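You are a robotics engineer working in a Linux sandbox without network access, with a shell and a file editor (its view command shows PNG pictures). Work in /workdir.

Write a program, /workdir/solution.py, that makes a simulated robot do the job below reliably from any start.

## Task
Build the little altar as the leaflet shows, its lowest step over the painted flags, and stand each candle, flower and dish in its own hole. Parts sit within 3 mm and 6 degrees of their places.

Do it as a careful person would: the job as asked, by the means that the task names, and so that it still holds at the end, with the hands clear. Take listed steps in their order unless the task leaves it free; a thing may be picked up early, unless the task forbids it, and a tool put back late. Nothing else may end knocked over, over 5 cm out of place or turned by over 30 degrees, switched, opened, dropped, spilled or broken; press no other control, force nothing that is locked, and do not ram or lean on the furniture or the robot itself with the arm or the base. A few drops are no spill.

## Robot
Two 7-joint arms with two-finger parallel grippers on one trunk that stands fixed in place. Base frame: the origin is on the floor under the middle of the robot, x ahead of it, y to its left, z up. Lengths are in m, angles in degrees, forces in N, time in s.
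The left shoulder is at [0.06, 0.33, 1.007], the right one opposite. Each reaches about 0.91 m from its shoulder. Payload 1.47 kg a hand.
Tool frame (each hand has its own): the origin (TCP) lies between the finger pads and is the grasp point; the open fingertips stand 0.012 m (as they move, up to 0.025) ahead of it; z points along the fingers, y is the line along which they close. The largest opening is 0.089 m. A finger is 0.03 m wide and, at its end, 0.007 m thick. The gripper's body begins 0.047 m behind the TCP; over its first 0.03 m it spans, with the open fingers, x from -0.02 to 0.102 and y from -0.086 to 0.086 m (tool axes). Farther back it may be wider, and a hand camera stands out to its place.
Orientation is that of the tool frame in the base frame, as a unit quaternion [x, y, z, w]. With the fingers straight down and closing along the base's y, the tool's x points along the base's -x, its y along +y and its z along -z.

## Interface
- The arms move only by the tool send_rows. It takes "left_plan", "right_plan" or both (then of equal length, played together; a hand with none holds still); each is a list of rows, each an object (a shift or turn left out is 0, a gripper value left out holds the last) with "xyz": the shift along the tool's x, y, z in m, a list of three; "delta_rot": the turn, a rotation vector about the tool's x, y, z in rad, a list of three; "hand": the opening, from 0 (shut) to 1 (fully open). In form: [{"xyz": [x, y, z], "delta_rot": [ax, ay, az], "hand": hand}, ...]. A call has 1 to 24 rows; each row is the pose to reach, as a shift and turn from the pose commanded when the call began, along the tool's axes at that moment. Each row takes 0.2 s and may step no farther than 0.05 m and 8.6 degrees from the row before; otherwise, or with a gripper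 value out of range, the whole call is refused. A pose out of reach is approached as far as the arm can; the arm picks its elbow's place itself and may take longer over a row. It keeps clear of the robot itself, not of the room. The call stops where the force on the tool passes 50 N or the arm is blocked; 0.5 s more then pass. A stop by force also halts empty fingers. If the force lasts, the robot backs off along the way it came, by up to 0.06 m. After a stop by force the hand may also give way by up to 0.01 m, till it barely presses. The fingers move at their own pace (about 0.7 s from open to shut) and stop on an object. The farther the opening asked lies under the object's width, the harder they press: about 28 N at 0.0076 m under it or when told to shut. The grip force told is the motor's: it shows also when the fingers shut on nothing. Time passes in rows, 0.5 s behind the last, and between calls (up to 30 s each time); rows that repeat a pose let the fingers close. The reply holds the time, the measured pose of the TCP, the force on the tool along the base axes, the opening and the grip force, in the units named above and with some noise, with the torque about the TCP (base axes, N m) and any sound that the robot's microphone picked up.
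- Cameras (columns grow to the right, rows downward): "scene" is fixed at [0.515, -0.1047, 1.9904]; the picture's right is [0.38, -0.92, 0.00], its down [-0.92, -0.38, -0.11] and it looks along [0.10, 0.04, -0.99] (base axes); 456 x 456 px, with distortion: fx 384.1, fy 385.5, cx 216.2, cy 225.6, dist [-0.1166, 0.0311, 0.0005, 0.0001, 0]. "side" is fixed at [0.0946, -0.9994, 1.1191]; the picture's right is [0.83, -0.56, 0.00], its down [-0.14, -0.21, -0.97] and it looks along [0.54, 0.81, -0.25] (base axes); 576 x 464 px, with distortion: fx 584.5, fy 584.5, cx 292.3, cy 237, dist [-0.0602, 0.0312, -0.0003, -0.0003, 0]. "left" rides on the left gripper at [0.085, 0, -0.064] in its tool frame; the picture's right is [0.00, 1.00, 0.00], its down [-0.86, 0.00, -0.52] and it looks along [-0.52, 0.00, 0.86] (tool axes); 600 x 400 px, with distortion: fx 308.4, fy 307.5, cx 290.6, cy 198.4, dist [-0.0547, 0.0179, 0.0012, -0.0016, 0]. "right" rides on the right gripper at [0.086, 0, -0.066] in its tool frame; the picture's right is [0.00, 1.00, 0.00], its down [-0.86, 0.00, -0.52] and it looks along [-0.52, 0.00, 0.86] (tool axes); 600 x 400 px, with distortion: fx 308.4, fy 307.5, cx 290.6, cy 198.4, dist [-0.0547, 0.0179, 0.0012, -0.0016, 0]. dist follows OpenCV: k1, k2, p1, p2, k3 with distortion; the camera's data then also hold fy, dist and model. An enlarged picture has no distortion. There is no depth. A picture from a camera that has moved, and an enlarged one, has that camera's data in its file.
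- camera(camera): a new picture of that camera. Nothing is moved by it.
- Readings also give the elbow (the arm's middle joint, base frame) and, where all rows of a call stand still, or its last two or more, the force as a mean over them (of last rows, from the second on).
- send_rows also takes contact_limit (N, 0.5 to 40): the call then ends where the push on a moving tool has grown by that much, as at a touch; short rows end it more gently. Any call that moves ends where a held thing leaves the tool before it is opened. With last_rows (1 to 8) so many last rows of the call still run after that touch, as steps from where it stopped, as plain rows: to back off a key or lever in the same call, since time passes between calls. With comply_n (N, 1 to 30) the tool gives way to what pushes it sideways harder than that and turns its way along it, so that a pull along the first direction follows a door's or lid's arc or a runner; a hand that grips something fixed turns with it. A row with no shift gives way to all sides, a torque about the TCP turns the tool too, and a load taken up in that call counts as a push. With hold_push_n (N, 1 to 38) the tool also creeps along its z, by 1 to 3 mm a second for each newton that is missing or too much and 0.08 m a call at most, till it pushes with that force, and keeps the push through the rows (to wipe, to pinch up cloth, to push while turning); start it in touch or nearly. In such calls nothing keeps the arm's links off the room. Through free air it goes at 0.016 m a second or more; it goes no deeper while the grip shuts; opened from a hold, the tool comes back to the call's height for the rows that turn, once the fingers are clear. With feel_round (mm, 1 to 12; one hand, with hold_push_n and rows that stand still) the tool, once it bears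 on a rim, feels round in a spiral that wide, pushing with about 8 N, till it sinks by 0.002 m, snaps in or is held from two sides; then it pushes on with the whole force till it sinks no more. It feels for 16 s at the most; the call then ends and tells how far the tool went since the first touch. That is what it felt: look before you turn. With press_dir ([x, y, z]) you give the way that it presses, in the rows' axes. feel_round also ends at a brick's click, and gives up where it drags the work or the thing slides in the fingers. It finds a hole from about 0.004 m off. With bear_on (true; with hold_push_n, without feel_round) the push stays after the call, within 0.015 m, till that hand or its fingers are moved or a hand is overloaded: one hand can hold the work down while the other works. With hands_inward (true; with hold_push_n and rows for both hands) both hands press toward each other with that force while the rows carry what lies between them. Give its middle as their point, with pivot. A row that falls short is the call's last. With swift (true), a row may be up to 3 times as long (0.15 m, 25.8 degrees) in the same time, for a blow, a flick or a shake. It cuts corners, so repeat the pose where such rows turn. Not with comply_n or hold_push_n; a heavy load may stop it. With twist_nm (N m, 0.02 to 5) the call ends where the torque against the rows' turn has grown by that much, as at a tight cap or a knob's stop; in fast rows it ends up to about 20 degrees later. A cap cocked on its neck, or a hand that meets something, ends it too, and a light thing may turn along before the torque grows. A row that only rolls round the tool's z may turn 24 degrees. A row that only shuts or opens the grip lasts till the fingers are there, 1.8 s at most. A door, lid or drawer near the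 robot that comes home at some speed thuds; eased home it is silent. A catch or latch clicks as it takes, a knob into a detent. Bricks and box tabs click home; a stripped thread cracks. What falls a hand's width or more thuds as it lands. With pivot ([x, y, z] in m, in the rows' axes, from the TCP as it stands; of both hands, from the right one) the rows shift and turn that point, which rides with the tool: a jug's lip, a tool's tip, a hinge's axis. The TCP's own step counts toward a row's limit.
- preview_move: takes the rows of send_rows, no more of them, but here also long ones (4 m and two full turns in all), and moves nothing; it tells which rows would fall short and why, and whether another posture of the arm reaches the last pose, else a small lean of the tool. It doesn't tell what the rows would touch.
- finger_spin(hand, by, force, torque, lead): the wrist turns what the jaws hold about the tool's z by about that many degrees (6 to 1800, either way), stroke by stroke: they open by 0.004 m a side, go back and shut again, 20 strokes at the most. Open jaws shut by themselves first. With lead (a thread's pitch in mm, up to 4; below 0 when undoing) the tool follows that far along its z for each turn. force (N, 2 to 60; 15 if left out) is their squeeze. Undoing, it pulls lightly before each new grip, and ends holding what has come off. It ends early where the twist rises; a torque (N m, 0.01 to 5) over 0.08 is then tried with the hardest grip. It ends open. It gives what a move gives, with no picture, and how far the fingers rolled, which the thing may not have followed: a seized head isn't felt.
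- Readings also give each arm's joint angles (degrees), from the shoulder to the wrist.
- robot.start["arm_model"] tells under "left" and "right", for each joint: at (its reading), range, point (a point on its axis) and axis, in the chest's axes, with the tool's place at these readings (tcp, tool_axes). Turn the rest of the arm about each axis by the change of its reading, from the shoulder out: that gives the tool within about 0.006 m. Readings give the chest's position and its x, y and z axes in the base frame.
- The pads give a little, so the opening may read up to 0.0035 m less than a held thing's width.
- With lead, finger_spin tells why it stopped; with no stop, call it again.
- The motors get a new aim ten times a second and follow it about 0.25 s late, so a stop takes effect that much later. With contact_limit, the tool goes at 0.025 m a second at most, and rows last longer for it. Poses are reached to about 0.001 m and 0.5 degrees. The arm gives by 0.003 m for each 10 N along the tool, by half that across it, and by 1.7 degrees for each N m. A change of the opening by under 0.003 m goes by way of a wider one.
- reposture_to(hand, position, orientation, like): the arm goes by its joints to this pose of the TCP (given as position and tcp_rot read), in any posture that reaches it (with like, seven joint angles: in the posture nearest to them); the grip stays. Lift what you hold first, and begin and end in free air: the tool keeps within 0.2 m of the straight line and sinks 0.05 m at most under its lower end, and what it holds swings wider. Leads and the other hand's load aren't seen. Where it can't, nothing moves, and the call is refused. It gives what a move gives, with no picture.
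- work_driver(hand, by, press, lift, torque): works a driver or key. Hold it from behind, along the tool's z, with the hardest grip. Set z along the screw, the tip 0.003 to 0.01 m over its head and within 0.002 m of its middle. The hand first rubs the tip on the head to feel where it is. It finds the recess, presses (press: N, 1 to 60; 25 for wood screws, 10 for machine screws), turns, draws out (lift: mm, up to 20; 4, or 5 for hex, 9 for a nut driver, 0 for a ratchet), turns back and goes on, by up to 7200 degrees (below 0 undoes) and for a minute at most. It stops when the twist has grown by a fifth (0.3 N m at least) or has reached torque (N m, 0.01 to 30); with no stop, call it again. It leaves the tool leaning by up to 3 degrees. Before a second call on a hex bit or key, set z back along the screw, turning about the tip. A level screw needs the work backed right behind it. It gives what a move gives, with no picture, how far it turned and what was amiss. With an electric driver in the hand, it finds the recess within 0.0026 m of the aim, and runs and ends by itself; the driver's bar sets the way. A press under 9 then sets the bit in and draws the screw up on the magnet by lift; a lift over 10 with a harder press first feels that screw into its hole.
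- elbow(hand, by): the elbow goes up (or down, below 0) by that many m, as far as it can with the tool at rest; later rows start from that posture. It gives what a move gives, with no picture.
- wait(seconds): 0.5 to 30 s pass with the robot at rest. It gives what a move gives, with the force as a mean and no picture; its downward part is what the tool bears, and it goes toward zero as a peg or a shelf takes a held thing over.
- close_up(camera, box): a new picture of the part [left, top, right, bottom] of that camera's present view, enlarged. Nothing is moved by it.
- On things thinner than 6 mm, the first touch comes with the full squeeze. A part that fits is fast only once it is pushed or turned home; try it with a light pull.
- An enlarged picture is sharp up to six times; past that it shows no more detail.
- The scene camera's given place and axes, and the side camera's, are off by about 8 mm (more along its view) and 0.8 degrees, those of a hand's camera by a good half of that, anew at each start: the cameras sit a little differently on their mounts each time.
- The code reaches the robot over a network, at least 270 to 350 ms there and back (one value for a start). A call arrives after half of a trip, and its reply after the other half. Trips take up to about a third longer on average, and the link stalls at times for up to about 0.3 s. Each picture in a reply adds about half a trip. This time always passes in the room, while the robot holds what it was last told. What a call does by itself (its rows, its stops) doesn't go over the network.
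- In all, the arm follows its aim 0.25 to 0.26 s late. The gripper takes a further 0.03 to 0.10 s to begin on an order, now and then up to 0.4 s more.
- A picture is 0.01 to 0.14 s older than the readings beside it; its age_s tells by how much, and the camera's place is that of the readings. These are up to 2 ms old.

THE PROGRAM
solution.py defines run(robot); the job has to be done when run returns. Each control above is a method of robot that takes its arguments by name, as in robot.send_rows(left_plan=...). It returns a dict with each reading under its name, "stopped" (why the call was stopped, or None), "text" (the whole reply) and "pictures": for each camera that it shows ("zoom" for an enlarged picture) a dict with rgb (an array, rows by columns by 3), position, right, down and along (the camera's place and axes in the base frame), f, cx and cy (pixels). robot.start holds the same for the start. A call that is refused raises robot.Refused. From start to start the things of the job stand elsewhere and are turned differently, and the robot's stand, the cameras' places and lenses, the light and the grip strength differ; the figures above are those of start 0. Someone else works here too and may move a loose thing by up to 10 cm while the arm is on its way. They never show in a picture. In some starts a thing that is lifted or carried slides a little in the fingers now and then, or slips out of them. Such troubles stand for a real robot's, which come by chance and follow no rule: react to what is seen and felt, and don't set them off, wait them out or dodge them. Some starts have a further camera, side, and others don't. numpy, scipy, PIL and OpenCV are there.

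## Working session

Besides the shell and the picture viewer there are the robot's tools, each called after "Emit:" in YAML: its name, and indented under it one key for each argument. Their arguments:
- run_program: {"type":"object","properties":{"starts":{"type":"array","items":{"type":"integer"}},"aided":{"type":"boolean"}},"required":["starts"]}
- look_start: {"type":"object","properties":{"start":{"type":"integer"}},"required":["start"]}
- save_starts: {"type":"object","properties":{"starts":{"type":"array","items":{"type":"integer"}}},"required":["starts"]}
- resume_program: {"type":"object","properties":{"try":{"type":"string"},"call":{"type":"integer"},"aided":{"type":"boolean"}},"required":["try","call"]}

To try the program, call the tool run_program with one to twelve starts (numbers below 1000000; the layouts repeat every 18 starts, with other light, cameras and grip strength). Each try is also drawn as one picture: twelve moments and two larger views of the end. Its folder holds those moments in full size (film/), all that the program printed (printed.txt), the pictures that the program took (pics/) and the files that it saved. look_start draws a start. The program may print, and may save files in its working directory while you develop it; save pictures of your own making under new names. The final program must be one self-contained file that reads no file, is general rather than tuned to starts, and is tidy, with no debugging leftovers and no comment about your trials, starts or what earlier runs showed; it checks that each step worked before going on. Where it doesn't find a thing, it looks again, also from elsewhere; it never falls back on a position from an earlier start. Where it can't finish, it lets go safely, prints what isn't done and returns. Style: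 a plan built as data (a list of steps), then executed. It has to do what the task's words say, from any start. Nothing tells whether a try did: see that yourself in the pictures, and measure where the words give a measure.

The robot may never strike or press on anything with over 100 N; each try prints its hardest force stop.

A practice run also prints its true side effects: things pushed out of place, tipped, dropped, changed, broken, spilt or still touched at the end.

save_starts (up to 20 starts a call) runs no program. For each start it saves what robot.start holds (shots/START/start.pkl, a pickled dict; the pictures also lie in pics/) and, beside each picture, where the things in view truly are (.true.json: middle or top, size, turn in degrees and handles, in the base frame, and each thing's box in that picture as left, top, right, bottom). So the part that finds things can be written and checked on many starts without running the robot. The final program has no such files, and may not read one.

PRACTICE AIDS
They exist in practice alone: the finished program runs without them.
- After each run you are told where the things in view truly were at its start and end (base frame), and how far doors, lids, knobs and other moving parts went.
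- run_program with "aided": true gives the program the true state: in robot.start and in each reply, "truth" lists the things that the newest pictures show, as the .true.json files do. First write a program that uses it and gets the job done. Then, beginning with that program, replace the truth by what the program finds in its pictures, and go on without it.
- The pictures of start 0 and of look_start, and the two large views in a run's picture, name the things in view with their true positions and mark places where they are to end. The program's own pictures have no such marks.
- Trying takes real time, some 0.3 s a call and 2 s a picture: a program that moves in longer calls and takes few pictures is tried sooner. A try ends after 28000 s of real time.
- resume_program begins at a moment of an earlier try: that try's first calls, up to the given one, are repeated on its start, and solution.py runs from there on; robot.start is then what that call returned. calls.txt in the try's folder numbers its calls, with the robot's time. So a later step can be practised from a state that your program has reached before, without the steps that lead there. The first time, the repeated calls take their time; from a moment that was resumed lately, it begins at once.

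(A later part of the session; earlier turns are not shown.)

```bash
cd /workdir; cat src/c_fit.py
```

```text
# ---------------------------------------------------------------- measuring in pictures

@dataclass(eq=False)
class Part:
    colour: str
    kind: str
    pose: np.ndarray = None
    sunk: bool = True          # its peg or tongue is hidden in a hole
    shaded: bool = False       # it is held, and its colour dimmed by the hand
    strayed: bool = False      # it has been lost and found again
    support: float = 0.0       # how well the pictures bore out its last fit, 0 to 1

    def __str__(self):
        return self.kind if self.colour in self.kind else f"{self.colour} {self.kind}"

    @property
    def shape(self):
        return SHAPES[self.kind]

    @property
    def fallen(self):
        return tilt(self.pose) > 30

    @property
    def middle(self):
        return apply(self.pose, self.shape.middle)

    @property
    def cloud(self):
        return apply(self.pose, self.shape.cloud)

    @property
    def skin(self):
        return apply(self.pose, self.shape.skin)


@dataclass(eq=False)
class Camera:
    """What is learnt about one camera: how it really sits, and the colour in which it shows the table."""
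    doubt: np.ndarray = field(default_factory=lambda: np.r_[[8 * MM] * 3, [0.8 * DEG] * 3])
    mount: np.ndarray = field(default_factory=pose)
    table_colour: np.ndarray = None


class View:
    """One undistorted picture, with the grippers that may hide things in it."""

    def __init__(self, picture, camera, blockers=()):
        self.rgb = np.asarray(picture["rgb"], np.float32)
        self.size = np.array(self.rgb.shape[1::-1])
        self.f = picture["f"]
        self.centre = np.array([picture["cx"], picture["cy"]])
        axes = np.array([picture["right"], picture["down"], picture["along"]]).T
        self.given = pose(Rotation.from_matrix(axes).as_matrix(), picture["position"])
        self.camera, self.blockers = camera, list(blockers)
        self.maps = {}

    @property
    def pose(self):
        return self.given @ self.camera.mount

    def project(self, points):
        local = apply(inverse(self.pose), points)
        depth = np.maximum(local[..., 2], 1e-3)
        return local[..., :2] / depth[..., None] * self.f + self.centre, depth

    def slacken(self, shift, degrees):
        """Lets this view alone shift a little in a fit, so that only what it shows side by side counts."""
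        self.given = self.pose
        self.camera = Camera(np.r_[[shift * MM] * 3, [degrees * DEG] * 3], table_colour=self.camera.table_colour)
        return self.camera

    def at_height(self, pixels, z):
        T = self.pose
        rays = np.c_[(pixels - self.centre) / self.f, np.ones(len(pixels))] @ T[:3, :3].T
        return T[:3, 3] + rays * ((z - T[2, 3]) / np.minimum(rays[:, 2], -1e-3))[:, None]

    def contains(self, pixels, border=4):
        return ((pixels > border) & (pixels < self.size - 1 - border)).all(-1)

    def hidden(self, points, parts, grippers=True):
        eye = self.pose[:3, 3]
        rays, length = unit(points - eye), np.linalg.norm(points - eye, axis=1)
        hit = np.full(len(points), np.inf)
        for solid, T in self.blockers * grippers + [(p.shape, p.pose) for p in parts]:
            hit = np.minimum(hit, solid.first_hit(apply(inverse(T), eye), rays @ T[:3, :3]))
        return hit < length - 1.5 * MM


def sample(image, pixels):
    """An image's values at an array of pixel places."""
    grid = pixels.reshape(len(pixels), -1, 2).astype(np.float32)
    values = cv2.remap(image, grid, None, cv2.INTER_LINEAR, borderMode=cv2.BORDER_REPLICATE)
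    return values.reshape(pixels.shape[:-1] + image.shape[2:])


class Contour:
    """The edge points of a part that a view should show, with their normals pointing off the part."""

    def __init__(self, view, part, others=(), whole=False):
        shape, T = part.shape, part.pose
        sight = unit(apply(inverse(T), view.pose[:3, 3]) - shape.points)
        first, second = (shape.first * sight).sum(1), (shape.second * sight).sum(1)
        outline = np.where(shape.rim, first > 0.2, first * second < 0)
        crease = shape.sharp & ~shape.rim & (first > 0.15) & (second > 0.15)
        pick = np.flatnonzero((outline | crease) & ((shape.points[:, 2] > -1e-4) | (not part.sunk)))
        across = np.cross(shape.tangents[pick], sight[pick])
        length = shape.lengths[pick] * np.linalg.norm(across, axis=1)
        outward = shape.second[pick] + ~shape.rim[pick, None] * shape.first[pick]
        across = unit(across * np.sign((across * outward).sum(1))[:, None]) @ T[:3, :3].T
        points = apply(T, shape.points[pick])
        pixels, depth = view.project(points)
        seen = (view.contains(pixels) | whole) & (depth > 0.02)
        seen[seen] = ~view.hidden(points[seen] + 0.4 * MM * across[seen], [part, *others], not whole)
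        self.view, self.part, pick = view, part, pick[seen]
        self.local, self.outline, self.painted = shape.points[pick], outline[pick], shape.painted[pick]
        self.unsure = 0.5 * (part.shaded | ~self.painted)
        self.length, self.pixels, self.scale = length[seen], pixels[seen], view.f / depth[seen]
        self.slack = np.where(shape.lumpy[pick], 2.5 * MM, 0)
        tangent = unit(view.project(points[seen] + 1e-4 * shape.tangents[pick] @ T[:3, :3].T)[0] - self.pixels)
        self.normals = tangent[:, ::-1] * [1, -1]
        off = view.project(points[seen] + 1e-4 * across[seen])[0] - self.pixels
        self.normals *= np.sign((self.normals * off).sum(1))[:, None]

    def scan(self, reach):
        """Lists the picture's edges across each point: how far off they lie (px) and how much they count."""
        count = int(np.clip((reach + self.slack.max()) * np.median(self.scale), 3, 70)) + 3
        steps = np.arange(-count, count + 1.0)
        line = self.pixels[:, None] + steps[:, None] * self.normals[:, None]
        side = self.normals[:, None, ::-1] * [1, -1]
        colours = np.mean([sample(self.view.rgb, line + k * side) for k in (-1.5, 0, 1.5)], axis=0)
        slope = np.linalg.norm(colours[:, 2:] - colours[:, :-2], axis=2)
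        before, peak, after = slope[:, :-2], slope[:, 1:-1], slope[:, 2:]
        fine = 0.5 * (before - after) / np.minimum(before - 2 * peak + after, -1e-3)
        contrast = peak / (np.linalg.norm(colours[:, 2:-2], axis=2) + 30)
        strength = np.where((peak >= before) & (peak > after), contrast ** 2 / (contrast ** 2 + 0.1 ** 2), 0)
        like = likeness(colours, self.part.colour, self.view.camera) * self.painted[:, None]
        inside, outside = np.maximum(like[:, :-4], self.unsure[:, None]), like[:, 4:]
        strength *= np.where(self.outline[:, None], (0.15 + 0.85 * inside) * (1 - 0.72 * outside), 0.4 * inside + 0.05)
        self.offsets = steps[2:-2] + np.clip(fine, -0.5, 0.5)
        self.strength = strength * self.view.contains(line[:, 2:-2], 1)

    def offset(self):
        """How far each point has moved along its normal since the scan, in px."""
        return ((self.view.project(apply(self.part.pose, self.local))[0] - self.pixels) * self.normals).sum(1)

    def match(self, width):
        """The gap (px) from each point to its likeliest edge within about width (m), and its weight."""
        gaps = self.offsets - self.offset()[:, None]
        score = self.strength * np.exp(-0.5 * (gaps / np.maximum((width + self.slack) * self.scale, 0.8)[:, None]) ** 2)
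        best = np.arange(len(score)), score.argmax(1)
        return gaps[best], score[best]

    def pin(self, part):
        """Keeps just the edges that match now, as what this view says about that part."""
        gap, score = self.match(0.5 * MM)
        self.offsets, self.strength, self.part = (gap + self.offset())[:, None], score[:, None], part

    def pull(self):
        """The points in the base frame, and how their offsets change as they move there."""
        T, points = self.view.pose, apply(self.part.pose, self.local)
        lean = -((self.pixels - self.view.centre) / self.view.f * self.normals).sum(1)
        return points, np.c_[self.normals, lean] @ T[:3, :3].T * self.scale[:, None]


def doubt(shift, degrees, axes=None):
    """The covariance of a pose from its spreads in mm and degrees, along the given axes."""
    spread = np.diag(np.r_[np.broadcast_to(shift, 3) * MM, np.broadcast_to(degrees, 3) * DEG] ** 2)
    axes = np.kron(np.eye(2), np.eye(3) if axes is None else axes)
    return axes @ spread @ axes.T


class Body:
    """Parts that move as one in a fit, and how far they may be from where they are thought to be.

    Riders move along, but their edges aren't used.
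    """

    def __init__(self, parts, covariance, riders=()):
        self.parts, self.covariance = list(parts), covariance
        self.riders = [part for part in riders if part not in self.parts]
        self.prior, self.weight = self.pose.copy(), np.linalg.inv(covariance)

    @property
    def pose(self):
        return self.parts[0].pose

    def move(self, step):
        rotation, origin = turn(step[3:]), self.pose[:3, 3]
        change = pose(rotation, origin + step[:3] - rotation @ origin)
        for part in self.parts + self.riders:
            part.pose = change @ part.pose


def contours(views, parts, scene, reach):
    found = [Contour(view, part, [p for p in scene if p is not part]) for view in views for part in parts
             if view.contains(view.project(part.cloud)[0]).any()]
    found = [c for c in found if len(c.pixels) > 3]
    for contour in found:
        contour.scan(reach)
    return found


def solve(found, bodies, cameras, widths):
    """Moves the bodies, and the cameras' mounts, till the contours lie on the edges that they scanned."""
    size = 6 * (len(bodies) + len(cameras))
    slot = {part: i for i, body in enumerate(bodies) for part in body.parts}
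    slot.update({camera: len(bodies) + i for i, camera in enumerate(cameras)})
    spans = np.arange(size).reshape(-1, 6)
    for width in widths:
        normal, right = np.zeros((size, size)), np.zeros(size)
        for body, span in zip(bodies, spans):
            normal[np.ix_(span, span)], right[span] = body.weight, body.weight @ difference(body.prior, body.pose)
        for camera in cameras:
            span = spans[slot[camera]]
            normal[span, span], right[span] = camera.doubt ** -2, difference(pose(), camera.mount) / camera.doubt ** 2
        for c in found:
            gap, score = c.match(width)
            points, pull = c.pull()
            rows = np.c_[pull, np.cross(points - bodies[slot[c.part]].pose[:3, 3], pull)]
            span = spans[slot[c.part]]
            if c.view.camera in cameras:
                eye, axes = c.view.pose[:3, 3], c.view.given[:3, :3]
                rows = np.c_[rows, -pull @ axes, -np.cross(points - eye, pull) @ axes]
                span = np.r_[span, spans[slot[c.view.camera]]]
            noise = (0.5 * min(width, 2 * MM) + c.slack) * c.scale
            weight = score * c.length / (6 * MM) / (0.3 ** 2 + noise ** 2)
            normal[np.ix_(span, span)] += (rows.T * weight) @ rows
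            right[span] += (rows.T * weight) @ gap
        covariance = np.linalg.inv(normal)
        step = covariance @ right
        for body, span in zip(bodies, spans):
            body.move(step[span])
            body.covariance = covariance[np.ix_(span, span)]
        for camera in cameras:
            camera.mount = moved(camera.mount, step[spans[slot[camera]]])


def fit(views, bodies, scene, reach, cameras=()):
    """Lays the bodies' edges on those in the views, from at most about reach away."""
    parts = [part for body in bodies for part in body.parts]
    for widths in (np.geomspace(reach / 2, 0.6 * MM, 7), np.geomspace(1.0 * MM, 0.3 * MM, 5)):
        found = contours(views, parts, scene, 2.5 * widths[0])
        solve(found, bodies, cameras, widths)
    for part in parts:
        part.support = support([c for c in found if c.part is part])
    return found


def support(found, width=0.5 * MM):
    """The share of the outline in view that lies on fitting edges."""
    shown = sum((c.length * c.outline * np.minimum(c.match(width)[1] / 0.4, 1)).sum() for c in found)
    return shown / (sum((c.length * c.outline).sum() for c in found) + 10 * MM)


def evidence(found):
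    """The length (mm) of model edge that lies on fitting edges, less that which doesn't."""
    total = 0.0
    for c in found:
        hit = np.minimum(c.match(0.5 * MM)[1] / 0.4, 1)
        total += c.length @ np.where(c.outline, hit - np.where(c.painted, 0.55, 0.3), 0.5 * hit - 0.15)
    return total / MM
```

```bash
cd /workdir; cat src/d_find.py src/e_arms.py
```

```text
# ---------------------------------------------------------------- finding parts

# A colour is a line, from shade to glare, through (log red/green, log blue/green, log brightness), all
# taken relative to the table's colour; before the line stand its tolerances in hue and in brightness.
COLOURS = {
    "purple": (0.10, 0.6, [(0.2, 0.75, -0.6), (0.2, 1.02, 0.1), (-0.08, 0.5, 0.55)]),
    "pink": (0.10, 0.6, [(0.9, 0.55, -0.4), (0.8, 0.8, 0.35), (0.08, 0.38, 0.9)]),
    "orange": (0.08, 0.35, [(0.55, -1.2, -0.4), (0.43, -0.7, 0.1), (0.33, -0.25, 0.4), (0.03, 0.13, 0.9)]),
    "green": (0.12, 0.6, [(-1.0, -0.42, -0.4), (-0.55, -0.25, -0.4), (-0.7, -0.15, 0), (-0.38, 0.17, 0.6)]),
    "blue": (0.12, 0.6, [(-0.35, 0.55, -0.7), (-0.57, 0.82, 0), (-0.35, 0.6, 0.5)]),
    "yellow": (0.09, 0.5, [(0.42, -1.15, -0.4), (0.26, -0.8, 0.25)]),
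    "red": (0.09, 0.4, [(0.7, -0.3, -0.6), (0.5, -0.1, 0), (0.25, 0.05, 0.4)]),
    "white": (0.05, 0.25, [(-0.21, 0.22, 1.0), (-0.16, 0.18, 0.55), (-0.08, 0.08, 0.2)]),
    "cream": (0.06, 0.25, [(-0.21, 0.16, 1.0), (-0.1, -0.15, 0.65), (0.05, -0.5, 0)]),
    "wood": (0.05, 0.2, [(-0.16, 0.09, 0.85), (-0.14, 0.03, 0.55), (-0.08, -0.04, 0.25)]),
    "brown": (0.045, 0.25, [(-0.04, 0.16, 0), (0.04, 0.09, -0.25)]),
    "table": (0.04, 0.2, [(0, 0, 0.2), (0.02, -0.03, -0.4)]),
}


def likeness(colours, name, camera):
    """How well each pixel's colour fits the named one, 0 to 1."""
    hue, light, line = COLOURS[name]
    logs = np.log(colours / camera.table_colour + 0.03)
    scale = np.array([hue, hue, light], np.float32)
    x = np.stack([logs[..., 0] - logs[..., 1], logs[..., 2] - logs[..., 1], logs.mean(-1)], -1) / scale
    line = np.array(line, np.float32) / scale
    square = np.inf
    for a, b in zip(line, line[1:]):
        share = np.clip((x - a) @ (b - a) / ((b - a) @ (b - a)), 0, 1)
        square = np.minimum(square, ((x - a - share[..., None] * (b - a)) ** 2).sum(-1))
    return np.exp(-0.5 * square).astype(np.float32)


def colour_map(view, name):
    if name not in view.maps:
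        view.maps[name] = likeness(cv2.GaussianBlur(view.rgb, (0, 0), 0.7), name, view.camera)
    return view.maps[name]


def direction_map(view, blur):
    """The picture's edges as (cos, sin) of twice their normal's angle, widened by blur px."""
    if blur not in view.maps:
        logs = np.log(cv2.GaussianBlur(view.rgb, (0, 0), 0.7) + 20)
        gx, gy = (cv2.Sobel(logs, cv2.CV_32F, *order) / 8 for order in ((1, 0), (0, 1)))
        tensor = np.dstack([(gx * gx - gy * gy).sum(2), (2 * gx * gy).sum(2), (gx * gx + gy * gy).sum(2)])
        tensor = cv2.GaussianBlur(tensor, (0, 0), blur)
        view.maps[blur] = tensor[..., :2] / (tensor[..., 2:] + 0.004 / blur)
    return view.maps[blur]


def unclaimed(view, parts):
    """The pixels in which neither a gripper nor one of these parts is expected."""
    mask = np.ones(view.rgb.shape[:2], np.uint8)
    for solid, T in view.blockers + [(p.shape, p.pose) for p in parts]:
        for hull in solid.hulls:
            pixels, depth = view.project(apply(T, hull.points))
            if depth.min() > 0.01:
                cv2.fillConvexPoly(mask, cv2.convexHull(pixels.clip(-9999, 9999).round().astype(np.int32)), 0)
    return mask > 0


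def grain(part):
    """How closely a part's possible places must be tried."""
    return np.clip(part.shape.radius / 40, 1.5 * MM, 4 * MM)


def outline_scores(view, part, shifts, others=None):
    """How well a part's outline fits the view after each of some small shifts. others may hide it."""
    contour = Contour(view, part, others or (), whole=others is None)
    pick = np.flatnonzero(contour.outline)
    if len(pick) < 8:
        return np.zeros(len(shifts))
    length = contour.length[pick].cumsum()
    pick = pick[np.searchsorted(length, (np.arange(48) + 0.5) / 48 * length[-1])]
    normal, apart = contour.normals[pick], np.maximum(2.5 * MM * contour.scale[pick, None], 2)
    at = view.project(apply(part.pose, contour.local[pick]) + shifts[:, None])[0]
    twice = np.c_[normal[:, 0] ** 2 - normal[:, 1] ** 2, 2 * normal[:, 0] * normal[:, 1]]
    blur = int(np.clip(round(0.8 * grain(part) * np.median(contour.scale)), 1, 8))
    edge = np.maximum((sample(direction_map(view, blur), at) * twice).sum(2), 0)
    inside, outside = (sample(colour_map(view, part.colour), at + k * apart * normal) * contour.painted[pick]
                       for k in (-1, 1))
    inside = np.maximum(inside, contour.unsure[pick])
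    return (edge * (0.25 + 0.75 * inside) * (1 - 0.5 * outside) * view.contains(at)).mean(1)


def grid(first, second, reach, spacing):
    """Shifts in the plane of two directions."""
    steps = np.arange(-round(reach / spacing), round(reach / spacing) + 1) * spacing
    return (steps[:, None, None] * first + steps[:, None] * second).reshape(-1, 3)


def lock_on(views, part, poses, shifts, others=None):
    """Of some poses, each with each shift, the one at which the views together show the part best."""
    scored = []
    for T in poses:
        score = sum(outline_scores(view, replace(part, pose=T), shifts, others) for view in views)
        scored.append((score.max(), shifted(T, shifts[score.argmax()])))
    return max(scored, key=lambda entry: entry[0])[1]


def guesses(view, part, rests, known, near, radius, count):
    """The likeliest poses of a part in one view. rests: its possible poses, but for their x and y."""
    height = apply(rests[0], ANCHORS[part.kind])[2]
    scale = view.f / view.project(view.at_height(view.size[None] / 2, height))[1][0]
    stride = max(1, round(grain(part) * scale))
    coloured = (colour_map(view, part.colour) > 0.45) & unclaimed(view, known)
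    seeds = view.at_height(np.argwhere(coloured[::stride, ::stride])[:, ::-1] * stride, height)
    reach = np.min([np.linalg.norm((seeds - shoulder(hand))[:, :2], axis=1) for hand in HANDS], axis=0)
    seeds = seeds[(np.linalg.norm(seeds[:, :2] - near[:2], axis=1) < radius) & (reach < 0.87)]
    tiles, found = (seeds[:, :2] // 0.08) @ [1, 1000], []
    for tile, rest in itertools.product(np.unique(tiles), rests):
        places = (seeds[tiles == tile] - apply(rest, ANCHORS[part.kind])) * [1, 1, 0]
        score = outline_scores(view, replace(part, pose=shifted(rest, places.mean(0))), places - places.mean(0))
        for _ in range(3):
            best = score.argmax()
            found.append((score[best], shifted(rest, places[best])))
            score = np.where(np.linalg.norm(places - places[best], axis=1) < 0.02, 0, score)
    chosen = []
    for score, T in sorted(found, key=lambda guess: -guess[0]):
        if score > 0.12 and len(chosen) < count and not any(alike(part, T, other, 8 * MM) for other in chosen):
            chosen.append(T)
    return chosen


def alike(part, A, B, within):
    """Whether a part fills the same room at both poses."""
    points = apply(inverse(B) @ A, part.shape.cloud[::7])
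    return part.shape.distance(points).max() < within


# A point of each part whose pixel has the part's colour from any side.
ANCHORS = {kind: np.array(point) * MM for kind, point in {
    "base": (0, 0, 22), "side": (30, 0, 35), "purple step": (0, 34, 8), "orange step": (0, 0, 8),
    "pink step": (0, 30, 8), "marigold": (0, 0, 33), "cross": (0, 0, 70), "post": (0, 0, 60),
    "arch": (0, 0, 70), "candle": (0, 0, 38), "bowl": (0, 0, 20), "pot": (0, 0, 22)}.items()}


def commonest(colours):
    """The colour that most of these pixels share."""
    logs = np.log(colours + 2)
    x = np.c_[logs[:, 0] - logs[:, 1], logs[:, 2] - logs[:, 1], logs.mean(1) / 8] / 0.035
    tried = x[::max(1, len(x) // 150)]
    best = tried[np.argmax([(np.abs(x - t).max(1) < 1).sum() for t in tried])]
    return np.median(colours[np.abs(x - best).max(1) < 1.3], axis=0)


def resting(kind, level, lean=np.eye(3), sunk=False):
    """A part's poses, all the way round, when it leans like that and rests on a surface at that height."""
    shape = SHAPES[kind]
    height = level - (0 if sunk else (shape.corners @ lean[2]).min())
    upright = lean[2, 2] > 0.99 or lean[2, 2] < -0.99
    if upright and kind in ROUND:
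        return [pose(lean, (0, 0, height))]
    span = 180 if upright and kind != "side" else 360
    count = int(span * DEG * shape.radius / (9 * MM))
    return [pose(about("z", yaw) @ lean, (0, 0, height)) for yaw in np.linspace(-span / 2, span / 2, count, False)]


ROUND = ("marigold", "post", "candle", "bowl", "pot")


def search(part, views, rests, known, spread, near, radius, scouts=4, count=3):
    """Copies of a part, fitted wherever the first views (scouts) seem to show one; the best comes first."""
    tried, found = [], []
    shifts = grid(*np.eye(3)[:2], 0.25 * part.shape.radius, grain(part))
    for view in views[:scouts]:
        for T in guesses(view, part, rests, known, near, radius, count):
            T = lock_on(views, part, [T], shifts, known)
            if not any(alike(part, T, other, 3 * MM) for other in tried):
                trial = replace(part, pose=T)
                fit(views, [Body([trial], spread)], known, max(6 * MM, 0.07 * part.shape.radius))
                tried += [T, trial.pose]
                if not any(overlap(trial, other) for other in known):
                    found.append(trial)
    best = []
    for trial in sorted(found, key=lambda p: -p.support):
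        if not any(overlap(trial, other) for other in best):
            best.append(trial)
    return best


def overlap(a, b):
    """Whether two parts reach deep into each other."""
    if np.linalg.norm(a.middle - b.middle) > a.shape.radius + b.shape.radius:
        return False
    depth = b.shape.distance(apply(inverse(b.pose) @ a.pose, a.shape.cloud[a.shape.cloud[:, 2] >= 0]))
    return (depth < -2.5 * MM).mean() > 0.03 or (a.kind == b.kind and (depth < 3 * MM).mean() > 0.3)


def calibrate(views, landmarks, spread):
    """Finds how the views' cameras sit: matches each landmark in each view alone, then all together."""
    pinned = []
    for view, part in itertools.product(views, landmarks):
        if view.contains(view.project(part.cloud)[0]).mean() < 0.3:
            continue
        trial = replace(part, pose=lock_on([view], part, [part.pose], grid(*np.eye(3)[:2], 45 * MM, 3 * MM)))
        others = [other for other in landmarks if other is not part]
        found = fit([view], [Body([trial], spread(part) + doubt(5, 0.5))], others, 12 * MM)
        if trial.support > 0.55:
            found[0].pin(part)
            pinned += found
    cameras = list({view.camera for view in views})
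    solve(pinned, [Body([part], spread(part)) for part in landmarks], cameras, np.geomspace(60 * MM, 0.5 * MM, 12))
    return pinned


# ---------------------------------------------------------------- the arms

SIGN = {"left": 1, "right": -1}
OTHER = {"left": "right", "right": "left"}
FULL_OPENING = 0.089
UPPER_ARM, FOREARM, WRIST_OFFSET, WRIST_TO_TOOL = 0.2977, 0.3512, 0.076, 0.2468
DOWN = np.diag([1.0, -1.0, -1.0])      # fingers down, the hand's camera on the far side


class Trouble(Exception):
    """Something didn't go as expected; the step may be tried again."""


def shoulder(hand):
    return np.array([0.06, 0.33 * SIGN[hand], 1.007])


def tool_axes(yaw, lean):
    """The tool's axes with its camera toward yaw and its fingers leaning that way by lean."""
    return about("z", yaw) @ about("y", -lean) @ DOWN


def wrap(degrees):
    return (degrees + 180) % 360 - 180


class Posture:
    """The arm's elbow-up posture for a tool pose: joint angles, elbow, wrist and the reach to spare."""

    def __init__(self, hand, T):
        z, root = T[:3, 2], shoulder(hand)
        flange = T[:3, 3] - WRIST_TO_TOOL * z
        forearm = flange - root
        for _ in range(4):
            out = unit(forearm - (forearm @ z) * z)
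            self.wrist = flange - WRIST_OFFSET * out
            line = self.wrist - root
            ahead, span = unit(line * [1, 1, 0]), np.linalg.norm(line)
            cosine = (UPPER_ARM ** 2 + span ** 2 - FOREARM ** 2) / (2 * UPPER_ARM * span)
            rise = np.arcsin(line[2] / span) + np.arccos(np.clip(cosine, -1, 1))
            self.elbow = root + UPPER_ARM * (np.cos(rise) * ahead + np.sin(rise) * UP)
            slope = np.arcsin(unit(self.wrist - self.elbow)[2]) - 12.75 * DEG
            forearm = np.cos(slope) * ahead + np.sin(slope) * UP
        self.spare = UPPER_ARM + FOREARM - span
        left, hinge, mirror = np.cross(UP, ahead), unit(np.cross(forearm, z)), -SIGN[hand]
        self.joints = np.array([
            mirror * np.arctan2(ahead[1], ahead[0]), 79.84 * DEG - rise, 0, 10.16 * DEG + rise - slope,
            mirror * np.arctan2(np.cross(left, hinge) @ forearm, left @ hinge), np.arccos(forearm @ z),
            mirror * np.arctan2(np.cross(out, T[:3, 0]) @ z, out @ T[:3, 0])]) / DEG

    @property
    def strain(self):
        """How awkward the posture is; infinite where the arm shouldn't go."""
        twist, bend, roll = np.abs(self.joints[4:])
        if self.spare < 6 * MM or twist > 80 or not 12 < bend < 150 or roll > 160:
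            return np.inf
        stretch = max(0, 3 - self.spare / (10 * MM))
        return stretch + (max(0, 35 - bend) / 12) ** 2 + (twist / 50) ** 2 + (roll / 140) ** 2


def within_reach(hand, T):
    """The pose, leant outward if the arm can't reach it otherwise."""
    axis = unit(np.cross(T[:3, 3] - shoulder(hand), UP))
    for _ in range(4):
        short = 4 * MM - Posture(hand, T).spare
        if short <= 0:
            break
        T = moved(T, np.r_[0, 0, 0, axis * min(short / WRIST_TO_TOOL, 5 * DEG)])
    return T


def arm_balls(hand, T):
    """Balls (middle, radius) that cover the hand, the wrist and the forearm."""
    posture = Posture(hand, T)
    local = np.array([(0, 32, 0, 32), (0, -32, 0, 32), (0, 42, -60, 48), (0, -42, -60, 48), (80, 0, -72, 30),
                      (0, 0, -125, 58), (0, 0, -190, 60), (0, 0, -255, 62)]) * MM
    links = [np.r_[posture.wrist + share * (posture.elbow - posture.wrist), 0.065] for share in (0, 0.25, 0.5)]
    return np.vstack([np.c_[apply(T, local[:, :3]), local[:, 3]], links])


def arms_apart(a, b):
    return (np.linalg.norm(a[:, None, :3] - b[:, :3], axis=2) - a[:, 3:] - b[:, 3]).min()


def between(hand, A, B, shift, degrees):
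    """Poses from A to B in steps of at most that size; the wrist rolls the way that its joint allows."""
    ends = []
    for T in (A, B):
        axis = np.cross(-UP, T[:3, 2])
        lean = unit(axis) * np.arctan2(np.linalg.norm(axis), -T[2, 2])
        line = Posture(hand, T).wrist - shoulder(hand)
        bearing = np.arctan2(line[1], line[0]) / DEG
        yaw = bearing + wrap(heading(turn(-lean) @ T[:3, :3] @ DOWN) - bearing)
        ends.append(np.r_[T[:3, 3], lean, yaw])
    change = ends[1] - ends[0]
    angle = np.hypot(np.linalg.norm(change[3:6]) / DEG, change[6])
    count = max(1, int(np.ceil(max(np.linalg.norm(change[:3]) / shift, angle / degrees))))
    states = ends[0] + np.arange(1, count + 1)[:, None] / count * change
    return [pose(turn(s[3:6]) @ about("z", s[6]) @ DOWN, s[:3]) for s in states]


class Arms:
    """The robot's controls, in base-frame poses."""

    def __init__(self, robot):
        self.robot, self.state = robot, dict(robot.start)
        self.aims = {hand: self.tool(hand) for hand in HANDS}      # where each arm has been told to be

    def call(self, control, **arguments):
        try:
            reply = getattr(self.robot, control)(**arguments)
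        except self.robot.Refused as refusal:
            raise Trouble(f"{control} was refused: {refusal}") from refusal
        self.state.update(reply)
        return reply

    def tool(self, hand):
        return pose(Rotation.from_quat(self.state[hand + "_tcp_rot"]).as_matrix(), self.state[hand + "_position"])

    def opening(self, hand):
        return self.state[hand + "_grip_width"]

    def play(self, hand, poses, opening=None, **options):
        """Sends the poses as rows and tells why the robot stopped, if it did."""
        for first in range(0, len(poses), 24):
            rows = []
            for T in poses[first:first + 24]:
                step = inverse(self.aims[hand]) @ T
                rows.append({"xyz": step[:3, 3].tolist(), "delta_rot": turn_vector(step[:3, :3]).tolist()})
                if opening is not None:
                    rows[-1]["hand"] = float(np.clip(opening / FULL_OPENING, 0, 1))
            reply = self.call("send_rows", **{hand + "_plan": rows}, **options)
            if reply["stopped"] or "out of reach" in reply["text"] or "hold_push_n" in options:
                self.aims[hand] = self.tool(hand)
                return reply["stopped"] or ("out of reach" if "out of reach" in reply["text"] else None)
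            self.aims[hand] = T
        error = difference(self.tool(hand), T)
        self.aims[hand] = moved(T, error * (0.25 if np.linalg.norm(error[:2]) < 1.8 * MM else 0.8))
        return None

    def move(self, hand, way, shift=0.04, degrees=7.0, opening=None, **options):
        """Moves through the poses of way in rows of at most that size, and comes to rest."""
        poses, rows = [self.aims[hand]], []
        for T in way:
            poses += between(hand, poses[-1], T, shift, degrees)
        poses = poses[:1] + [within_reach(hand, T) for T in poses[1:]]
        for A, B in zip(poses, poses[1:]):
            rows += between(hand, A, B, 0.048, 8.0)
        return self.play(hand, rows + rows[-1:] * 2, opening, **options)

    def grip(self, hand, opening):
        self.play(hand, [self.aims[hand]] * 2, opening)
        return self.opening(hand)

    def reposture(self, hand, T):
        reply = self.call("reposture_to", hand=hand, position=T[:3, 3].tolist(), like=Posture(hand, T).joints.tolist(),
                          orientation=Rotation.from_matrix(T[:3, :3]).as_quat().tolist())
        self.aims[hand] = self.tool(hand) if reply["stopped"] else T

    def twisted(self, hand, degrees=50):
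        """Whether the arm has drifted that far from its elbow-up posture."""
        drift = np.abs(self.state[hand + "_joint angles"] - Posture(hand, self.tool(hand)).joints)
        return drift[2] > degrees or drift[4] > degrees + 20
```

```bash
cd /workdir; cat src/f_plan.py
```

```text
# ---------------------------------------------------------------- the table, free room and grasps

class Table:
    """A map of the table top: where it is, and where a tray, rack or rail stands on it."""

    CELL = 4 * MM
    CORNER = np.array([0.4, -0.8])

    def __init__(self, height, views, parts):
        self.height = height
        self.cells = np.stack(np.mgrid[:170, :400], -1) * self.CELL + self.CORNER
        level, high = (self.colours(views, parts, height + up) for up in (0, 12 * MM))
        wooden = (np.abs(level[..., 0] - level[..., 1]) < 0.11) & (np.abs(level[..., 2] - level[..., 1]) < 0.11)
        covered = np.isnan(level[..., 0]) & self.near([p.skin for p in parts], 25 * MM)
        ground = cv2.morphologyEx((wooden | covered).astype(np.uint8), cv2.MORPH_CLOSE, np.ones((5, 5)))
        self.ground = cv2.morphologyEx(ground, cv2.MORPH_OPEN, np.ones((15, 15))) > 0
        light = np.nan_to_num(high.mean(2))
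        usual = cv2.medianBlur((np.clip(light, -1, 1) * 100 + 100).astype(np.uint8), 11) / 100 - 1
        raised = ((light > 0.3) | ((light > usual + 0.2) & (light > -0.05))) & self.ground
        _, labels, sizes, _ = cv2.connectedComponentsWithStats(raised.astype(np.uint8))
        self.raised = raised & (sizes[labels, cv2.CC_STAT_AREA] >= 5)
        spots = self.cells[self.raised]
        self.fixtures = np.vstack([np.c_[spots, np.full(len(spots), height + up)] for up in (5 * MM, 12 * MM)])

    def colours(self, views, parts, z):
        """Each cell's log colour, relative to the table's, as most views show it at that height."""
        points = np.dstack([self.cells, np.full(self.cells.shape[:2], z)])
        layers = []
        for view in views:
            pixels = view.project(points)[0]
            bare = cv2.erode(unclaimed(view, parts).astype(np.float32), np.ones((5, 5)))
            logs = np.log(sample(view.rgb, pixels) / view.camera.table_colour + 0.03) - 0.03
            layers.append(np.where((view.contains(pixels) & (sample(bare, pixels) > 0.99))[..., None], logs, np.nan))
        layers = np.sort(layers, axis=0)
        middle = np.maximum((~np.isnan(layers)).sum(0) - 1, 0) // 2
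        return np.take_along_axis(layers, middle[None], 0)[0]

    def index(self, points):
        cell = ((points[..., :2] - self.CORNER) / self.CELL).round().astype(int)
        return tuple(np.clip(cell[..., k], 0, self.cells.shape[k] - 1) for k in (0, 1))

    def near(self, clouds, within):
        mask = np.zeros(self.cells.shape[:2], bool)
        for cloud in clouds:
            mask[self.index(cloud)] = True
        return self.distance(mask) <= within

    def distance(self, mask):
        """How far each cell is from the mask's cells."""
        return cv2.distanceTransform((~mask).astype(np.uint8), cv2.DIST_L2, 5) * self.CELL

    def near_edge(self, y):
        """The x at which the table begins, along most of a stretch round that y."""
        stretch = np.abs(self.cells[0, :, 1] - y) < 0.2
        return np.median(self.cells[self.ground[:, stretch].argmax(0), 0, 0])

    def takes_up(self, cloud):
        """Whether a fixture stands where these points would be."""
        return (self.near([self.cells[self.raised]], self.CELL)[self.index(cloud)]
                & (cloud[:, 2] < self.height + 9 * MM)).mean() > 0.25

    def room(self, parts):
        """How far each cell is from the fixtures and from these parts."""
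        return self.distance(self.raised | self.near([p.skin for p in parts], 0))


class Obstacles:
    """What a hand and its load must keep clear of."""

    def __init__(self, table, parts):
        self.height, clouds = table.height, [table.fixtures] + [p.skin for p in parts]
        self.points = np.vstack(clouds)
        self.owner = np.repeat(np.arange(len(clouds)), [len(c) for c in clouds])
        self.count, self.tree = len(clouds), cKDTree(self.points)

    def gaps(self, T, opening, lifts=(0.0,)):
        """How near the gripper comes to the table top and to each thing, at a pose raised by these lifts."""
        boxes = gripper_boxes(opening)
        ends = boxes[:, :, None] * T[2, :3, None].T
        gaps = np.full(self.count + 1, 0.03)
        gaps[0] = T[2, 3] + min(lifts) + ends.min(1).sum(-1).min() - self.height
        local = apply(inverse(T), self.points)
        for lift in lifts:
            points = local - lift * T[2, :3]
            close = np.flatnonzero((points[:, 2] < 0.056) & (np.abs(points[:, 1]) < 0.12)
                                   & (np.abs(points[:, 0] - 0.028) < 0.105))
            points = points[close]
            apart = np.maximum(boxes[:, :1] - points, points - boxes[:, 1:]).max(2).min(0, initial=1)
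            np.minimum.at(gaps, self.owner[close] + 1, apart)
        return gaps

    def load_gap(self, points):
        """How near a load comes to anything, even if it slides down in the fingers."""
        points = np.vstack([points, points - 0.018 * UP])
        return min(self.tree.query(points, distance_upper_bound=0.02)[0].min(), points[:, 2].min() - self.height)

    def lift(self, T, opening, load=None):
        """How far a pose must be raised for the gripper and its load (points in the tool frame) to be clear."""
        lift = 0.0
        while lift < 0.3 and (self.gaps(T, opening, (lift, lift + 0.03, lift + 0.06)).min() < 14 * MM or (
                load is not None and self.load_gap(apply(T, load) + lift * UP) < 12 * MM)):
            lift += 0.01
        return lift

    def cleared(self, T, opening):
        return shifted(T, self.lift(T, opening) * UP)

    def route(self, hand, start, goal, opening, load=None):
        """A way from start to goal that hops over what stands between, widely since the arm cuts corners."""
        leg = [start] + between(hand, start, goal, 0.02, 8.0)
        heights, lifts = np.array([(T[2, 3], self.lift(T, opening, load)) for T in leg]).T
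        lifts = np.maximum(maximum_filter1d((heights + lifts) * (lifts > 0), 5) - heights, 0)
        hull = ConvexHull(np.r_[np.c_[np.linspace(0, 1, len(leg)), lifts], [(0, -1), (1, -1)]])
        corners = np.sort(hull.vertices[hull.vertices < len(leg)])
        return [shifted(leg[i], lifts[i] * UP) for i in corners] + [goal]


@dataclass(frozen=True)
class Grasp:
    tool: np.ndarray           # the tool's pose in the part's frame
    width: float
    cost: float

    @property
    def wide(self):
        """The opening with which the fingers come down round the part."""
        return self.width + (10 if self.width > 50 * MM else 14) * MM

    @property
    def loose(self):
        """The opening with which they leave it."""
        return self.width + 8 * MM


def upright_grasps(kind):
    """The ways to take a standing part from above: (yaw, width, lean, the TCP in the part's frame, cost)."""
    def tip(lean):
        return 23 * np.cos(lean * DEG) + 15 * abs(np.sin(lean * DEG))

    for lean in (0, 10, -10, 20, -20, 30, -30, 38) + {"side": (45,)}.get(kind, (15, 25) * ("step" in kind)):
        if kind == "side":
            yield from ((yaw, 8, lean, (8, 0, 62), 0) for yaw in (0, 180))
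        elif "step" in kind:
            depths = (8, 0), (4, 1.5), (0, 5), (-2, 8), (-4, 12)
            for y, (under, cost) in itertools.product(range(-54, 55, 18), depths):
                yield 90, 56, lean, (0, y, tip(lean) - under - 1.5), abs(y) / 25 + cost
        elif kind == "arch":
            for y in range(-50, 51, 25):
                yield 90, 8, lean, (0, y, 16 + 56 * np.sqrt(1 - (y / 118) ** 2)), abs(y) / 25
        elif kind == "cross":
            yield 90, 8, lean, (0, 0, 86), 0
            yield 0, 12, lean, (0, 0, 79 + tip(lean)), 2
        else:
            width, height = {"marigold": (31, 46), "post": (16, 60), "candle": (14, 51)}.get(kind, (44, tip(lean) + 4))
            yield 0, width, lean, (0, 0, height), 0


# Where a fallen part is taken: the tool's yaws, the width, a spot in its middle plane, that spot's height
# as it lies, and how far the hand's way of coming is pitched from the part's top toward its back.
FALLEN_GRIPS = {"side": [((90, -90), 60, (60, 0, 75), 4, 0), ((90, -90), 56, (-59, 0, 10), 4, -90)],
                "arch": [((0,), 18, (0, y, 9), 8.5, 0) for y in (-118, 118)],
                "cross": [((0,), 12, (0, 0, 42), 7.5, 0)], "marigold": [((0,), 30, (0, 0, 32), 14, 0)],
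                "post": [((0,), 16, (0, 0, 45), 8, 0)], "candle": [((0,), 14, (0, 0, 31), 7.8, 0)]}


def fallen_grasps(kind):
    """The same for a part that lies: aslant, to stand it up, or from straight above, to lay it elsewhere."""
    for yaws, width, spot, height, pitch in FALLEN_GRIPS[kind]:
        frame = pose(about("y", pitch), np.array(spot) * MM)
        for yaw, lean, clear in itertools.product(yaws, (-36, -45, -54, -65, -78, -90), (1.8, 3.5)):
            sine, cosine = -np.sin(lean * DEG), np.cos(lean * DEG)
            back = fingertip(width + 3) * sine + 15 * cosine + clear - height
            point = about("z", yaw) @ [back, 0, 11 * cosine]
            yield Grasp(frame @ leaning(yaw, lean, point), width * MM, clear)
            if lean < -60:
                yield Grasp(frame @ leaning(yaw + 180, -lean, point), width * MM, clear + 1)


def leaning(yaw, lean, point):
    return pose(tool_axes(yaw, lean), np.array(point) * MM)


def grasps(part):
    if part.fallen and part.kind in FALLEN_GRIPS:
        found = fallen_grasps(part.kind)
    else:
        found = (Grasp(leaning(yaw, lean, point), width * MM, cost + (lean / 25) ** 2)
                 for yaw, width, lean, point, cost in upright_grasps(part.kind))
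    return sorted(found, key=lambda grasp: grasp.cost)


def symmetries(kind):
    yaws = range(0, 360, 15) if kind in ROUND else (0,) if kind == "side" else (0, 180)
    return [pose(about("z", yaw)) for yaw in yaws]


def nearest_alike(kind, target, T):
    """The pose that fills the same room as target and is turned most like T."""
    yaw = heading(inverse(target) @ T)
    yaw = yaw if kind in ROUND else 0 if kind == "side" else 180 * round(yaw / 180)
    return target @ pose(about("z", yaw))


def holds(hand, kind, T, grasp, opening, obstacles, lift, bound=np.inf):
    """The tool poses that hold a part at pose T with a grasp, as (cost, wrist roll, pose); cheapest first."""
    found = []
    for symmetry in symmetries(kind):
        tool = T @ symmetry @ grasp.tool
        posture = Posture(hand, tool)
        if tool[2, 2] > -0.55 or not posture.strain < bound:
            continue
        cost = max(posture.strain, Posture(hand, shifted(tool, lift * UP)).strain)
        gaps = obstacles.gaps(tool, opening, (0, 0.012, 0.03, 0.05, 0.075, 0.1)) / MM if cost < bound else np.zeros(2)
        cost += (np.maximum(0, 11 - gaps[1:]) ** 2).sum() / 20
        if gaps.min() > 1.0 and cost < bound:
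            found.append((cost, posture.joints[6], tool))
            bound = min(bound, cost + 1.5)
    return sorted(found, key=lambda hold: hold[0])


@dataclass
class Transfer:
    """How one hand brings a part from its origin to another place."""
    cost: float
    hand: str
    part: Part
    origin: np.ndarray
    grasp: Grasp
    pick: np.ndarray
    place: np.ndarray
    in_hand: np.ndarray = None     # the part's pose in the tool frame, once it is held


def plan_transfer(part, target, obstacles):
    """The easiest way to take a part from where it is to target with one grasp, or None."""
    best, bound = None, np.inf
    for grasp, hand in itertools.product(grasps(part), HANDS):
        if grasp.cost > bound:
            break
        picks = holds(hand, part.kind, part.pose, grasp, grasp.wide, obstacles, 0.04, bound - grasp.cost)
        places = picks and holds(hand, part.kind, target, grasp, grasp.loose, obstacles, 0.025,
                                 bound - grasp.cost - picks[0][0])
        for (first, roll, pick), (second, new_roll, place) in itertools.product(picks, places):
            cost = grasp.cost + first + second + abs(new_roll - roll) / 120
            if cost < bound:
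                best, bound = Transfer(cost, hand, part, part.pose, grasp, pick, place), cost
    return best
```

```bash
cd /workdir; cat src/g_world.py
```

```text
# ---------------------------------------------------------------- the hands among the things

TABLE_HEIGHT = 0.74        # a first guess; the survey measures it
WORKSPACE = np.array([0.73, 0.0, TABLE_HEIGHT])
HOME = {hand: pose(tool_axes(0, 10), (0.42, 0.42 * SIGN[hand], 1.05)) for hand in HANDS}

# How far a part goes into or onto what carries it, and what that is.
DEPTH = {kind: (8 if "step" in kind else {"side": 18, "bowl": 6, "pot": 6}.get(kind, 12)) * MM for kind in SHAPES}
CARRIER = {"side": "base", "purple step": "side", "orange step": "side", "pink step": "side",
           "cross": "pink step", "marigold": "pink step", "post": "pink step", "arch": "post",
           "candle": "orange step", "bowl": "purple step", "pot": "purple step"}


@dataclass(frozen=True)
class Slot:
    """A place on the altar: mm from the table under the base's middle; the painted flags are toward -x."""
    colour: str
    kind: str
    place: tuple

    def __str__(self):
        return f"{Part(self.colour, self.kind)} at {self.place}"


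def patch(point, radius):
    """The corners of a level square round a point."""
    return point + np.c_[rectangle(radius, radius), np.zeros(4)]


class World:
    """Where the parts and the hands are, and moves and pictures that take account of them."""

    def __init__(self, robot):
        self.arms = Arms(robot)
        self.cameras = {"left": Camera(), "right": Camera(), "scene": Camera(2 * Camera().doubt)}
        self.lenses = {name: View(robot.start["pictures"][name], self.cameras[name]) for name in self.cameras}
        self.eyes = {hand: inverse(self.arms.tool(hand)) @ self.lenses[hand].given for hand in HANDS}
        self.table = self.base = None
        self.parts, self.lost, self.mounted = [], [], {}
        self.held = None       # the transfer of the part that is in a hand
        self.setbacks, self.dice = 0, np.random.default_rng(0)

    @property
    def altar(self):
        return [self.base, *self.mounted.values()]

    @property
    def loose(self):
        return [part for part in self.parts if part not in self.altar]

    def seat(self, slot):
        return self.base.pose @ pose(None, np.array(slot.place) * MM)

    def others(self, *parts):
        return [part for part in self.parts if part not in parts]

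    def obstacles(self, *but):
        return Obstacles(self.table, self.others(*but) + self.lost)

    def busy(self, hand):
        return self.held is not None and self.held.hand == hand

    def whim(self):
        """A bit of chance in a choice of viewpoints, so that a step that is tried again sees things anew."""
        return 0.25 * min(self.setbacks, 2) * self.dice.normal()

    def lose(self, part):
        self.parts.remove(part)
        self.lost.append(part)

    def follow(self):
        """Brings the held part along with its hand, and notices when it has slipped out."""
        held = self.held
        if held:
            held.part.pose = self.arms.tool(held.hand) @ held.in_hand
            if self.arms.opening(held.hand) < held.grasp.width - 5 * MM:
                self.held = None
                self.lose(held.part)
                raise Trouble(f"the {held.part} slipped out of the fingers")

    def lens(self, name):
        """A camera's whole view as it is now, without a picture."""
        lens = self.lenses[name]
        if name in HANDS:
            lens.given = self.arms.tool(name) @ self.eyes[name]
        return lens

    def shoot(self, names, points=None, margin=0.015):
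        """Lets the arms come to rest and takes these cameras' pictures, enlarged to hold the points and a margin."""
        self.arms.call("wait", seconds=0.5)
        self.follow()
        blockers = [(gripper_solid(self.arms.opening(hand)), self.arms.tool(hand)) for hand in HANDS]
        views = []
        for name in names:
            lens = self.lens(name)
            low, high = np.zeros(2), lens.size - 1.0
            if points is not None:
                pixels, depth = lens.project(points)
                spare = (margin * lens.f / depth)[:, None]
                low, high = np.clip((pixels - spare).min(0), low, high), np.clip((pixels + spare).max(0), low, high)
            half = np.clip(((high - low) / lens.size).max(), 1 / 5, 0.99) * lens.size / 2
            middle = np.clip((low + high) / 2, half, lens.size - half)
            reply = self.arms.call("close_up", camera=name, box=np.r_[middle - half, middle + half].tolist())
            views.append(View(reply["pictures"]["zoom"], self.cameras[name], blockers))
        return views

    def vantages(self, hand, point, leans, distances):
        """The tool poses within reach that have a point in the middle of the hand's picture, with their strain."""
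        eye, found = self.eyes[hand], []
        for yaw, lean, distance in itertools.product(range(-180, 180, 15), leans, distances):
            axes = tool_axes(yaw, lean)
            T = pose(axes, point - axes @ (eye[:3, 3] + distance * eye[:3, 2]))
            found.append((Posture(hand, T).strain, T))
        return [(strain, T) for strain, T in found if strain < 6]

    def way(self, hand, goal, opening, start=None):
        """A route for a hand and its load, and how near it comes to the other arm."""
        start = self.arms.aims[hand] if start is None else start
        part = self.held.part if self.busy(hand) else None
        load = part and apply(self.held.in_hand, part.shape.cloud)
        way = self.obstacles(part).route(hand, start, goal, opening, load) if self.table else [start, goal, goal]
        other = arm_balls(OTHER[hand], self.arms.tool(OTHER[hand]))
        poses = [T for A, B in zip([start] + way, way) for T in between(hand, A, B, 0.04, 15)]
        return way, min(arms_apart(arm_balls(hand, T), other) for T in poses)

    def travel(self, hand, goal, opening=None):
        """Goes up, over and down to a pose; the way down ends at a touch."""
        homeward = goal is HOME[hand]
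        if self.arms.twisted(hand) and not homeward and not self.busy(hand):
            self.go_home(hand)
        way, apart = self.way(hand, goal, max(self.arms.opening(hand), opening or 0))
        if apart < 10 * MM and not homeward and not self.busy(OTHER[hand]):
            self.go_home(OTHER[hand])
        self.move(hand, way[:1], 0.015)
        self.move(hand, way[1:-1], 0.03 if self.busy(hand) else 0.045, opening=opening)
        if way[-2][2, 3] > goal[2, 3] + 2 * MM:
            self.move(hand, [goal], 5 * MM, contact_limit=7)

    def move(self, hand, way, shift, degrees=7.0, **options):
        """Moves through some poses; a stop short of the last is a trouble."""
        error = difference(way[0], self.arms.aims[hand])
        if len(way) > 1 or np.linalg.norm(error[:3]) > 1 * MM or np.linalg.norm(error[3:]) > 0.5 * DEG:
            stopped = self.arms.move(hand, way, shift, degrees, **options)
            self.follow()
            if stopped and np.linalg.norm(difference(way[-1], self.arms.tool(hand))[:3]) > 3 * MM:
                raise Trouble(f"the {hand} hand was stopped: {stopped}")

    def go_home(self, hand):
        self.travel(hand, HOME[hand])
        if self.arms.twisted(hand, 12):
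            self.arms.reposture(hand, HOME[hand])

    def look_round(self, hand, point, count, radius=None):
        """Pictures of a place from straight above and from as many different sides as the hand can reach."""
        choice = [(strain, T) for strain, T in self.vantages(hand, point, (-5, 10, 31, 42), (0.30, 0.35, 0.40))
                  if T[2, 3] > point[2] + 0.17]
        if self.table:
            obstacles, other = self.obstacles(), arm_balls(OTHER[hand], self.arms.tool(OTHER[hand]))
            choice = [(strain + 3 * self.whim(), T) for strain, T in choice
                      if min(obstacles.gaps(T, FULL_OPENING).min(), arms_apart(arm_balls(hand, T), other)) > 25 * MM]
        chosen = []
        while choice and len(chosen) < count:
            def merit(strain, T):
                sight = T[:3, :3] @ self.eyes[hand][:3, 2]
                if not chosen:
                    return 5 * T[2, 3] - 10 * sight[2] - 0.3 * strain
                apart = [np.linalg.norm(difference(T, B)[3:]) / 3
                         + np.linalg.norm(sight - B[:3, :3] @ self.eyes[hand][:3, 2]) for B in chosen]
                return min(apart) - 0.1 * strain
            chosen.append(max(choice, key=lambda option: merit(*option))[1])
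        views = {}
        for index in np.argsort([Posture(hand, T).joints[6] for T in chosen]):
            self.travel(hand, chosen[index], FULL_OPENING)
            views[index] = self.shoot([hand], None if radius is None else patch(point, radius))[0]
        return [views[index] for index in sorted(views)]

    def watch(self, hand, point, probes):
        """Brings the other hand's camera to where it sees the probes from the side; names the cameras that see them."""
        watcher, tool = OTHER[hand], self.arms.tool(hand)
        own = unit((point - (tool @ self.eyes[hand])[:3, 3])[:2])
        solids = [(p.shape, p.pose) for p in self.parts] + [(gripper_solid(self.arms.opening(hand)), tool)]
        balls, obstacles, options = arm_balls(hand, tool), self.obstacles(), []
        for strain, T in self.vantages(watcher, point, (-32, -22, -12, 0), (0.25, 0.30, 0.36, 0.43)):
            eye = (T @ self.eyes[watcher])[:3, 3]
            sight, distance = unit(point - eye), np.linalg.norm(point - eye)
            if arms_apart(arm_balls(watcher, T), balls) > 25 * MM and obstacles.gaps(T, FULL_OPENING).min() > 20 * MM:
                rays, length = unit(probes - eye), np.linalg.norm(probes - eye, axis=1)
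                hit = np.min([solid.first_hit(apply(inverse(P), eye), rays @ P[:3, :3]) for solid, P in solids], axis=0)
                aside = sight[0] * own[1] - sight[1] * own[0]
                cost = 3 * (hit < length - 12 * MM).mean() - 2 * aside ** 2 + 3 * distance + 0.15 * strain
                options.append((cost + self.whim(), T))
        for _, T in sorted(options, key=lambda option: option[0])[:12]:
            direct = not self.arms.twisted(watcher) and self.way(watcher, T, FULL_OPENING)[1] > 12 * MM
            if direct or self.way(watcher, T, FULL_OPENING, HOME[watcher])[1] > 12 * MM:
                if not direct:
                    self.go_home(watcher)
                self.travel(watcher, T, FULL_OPENING)
                return hand, watcher
        return (hand,)
```

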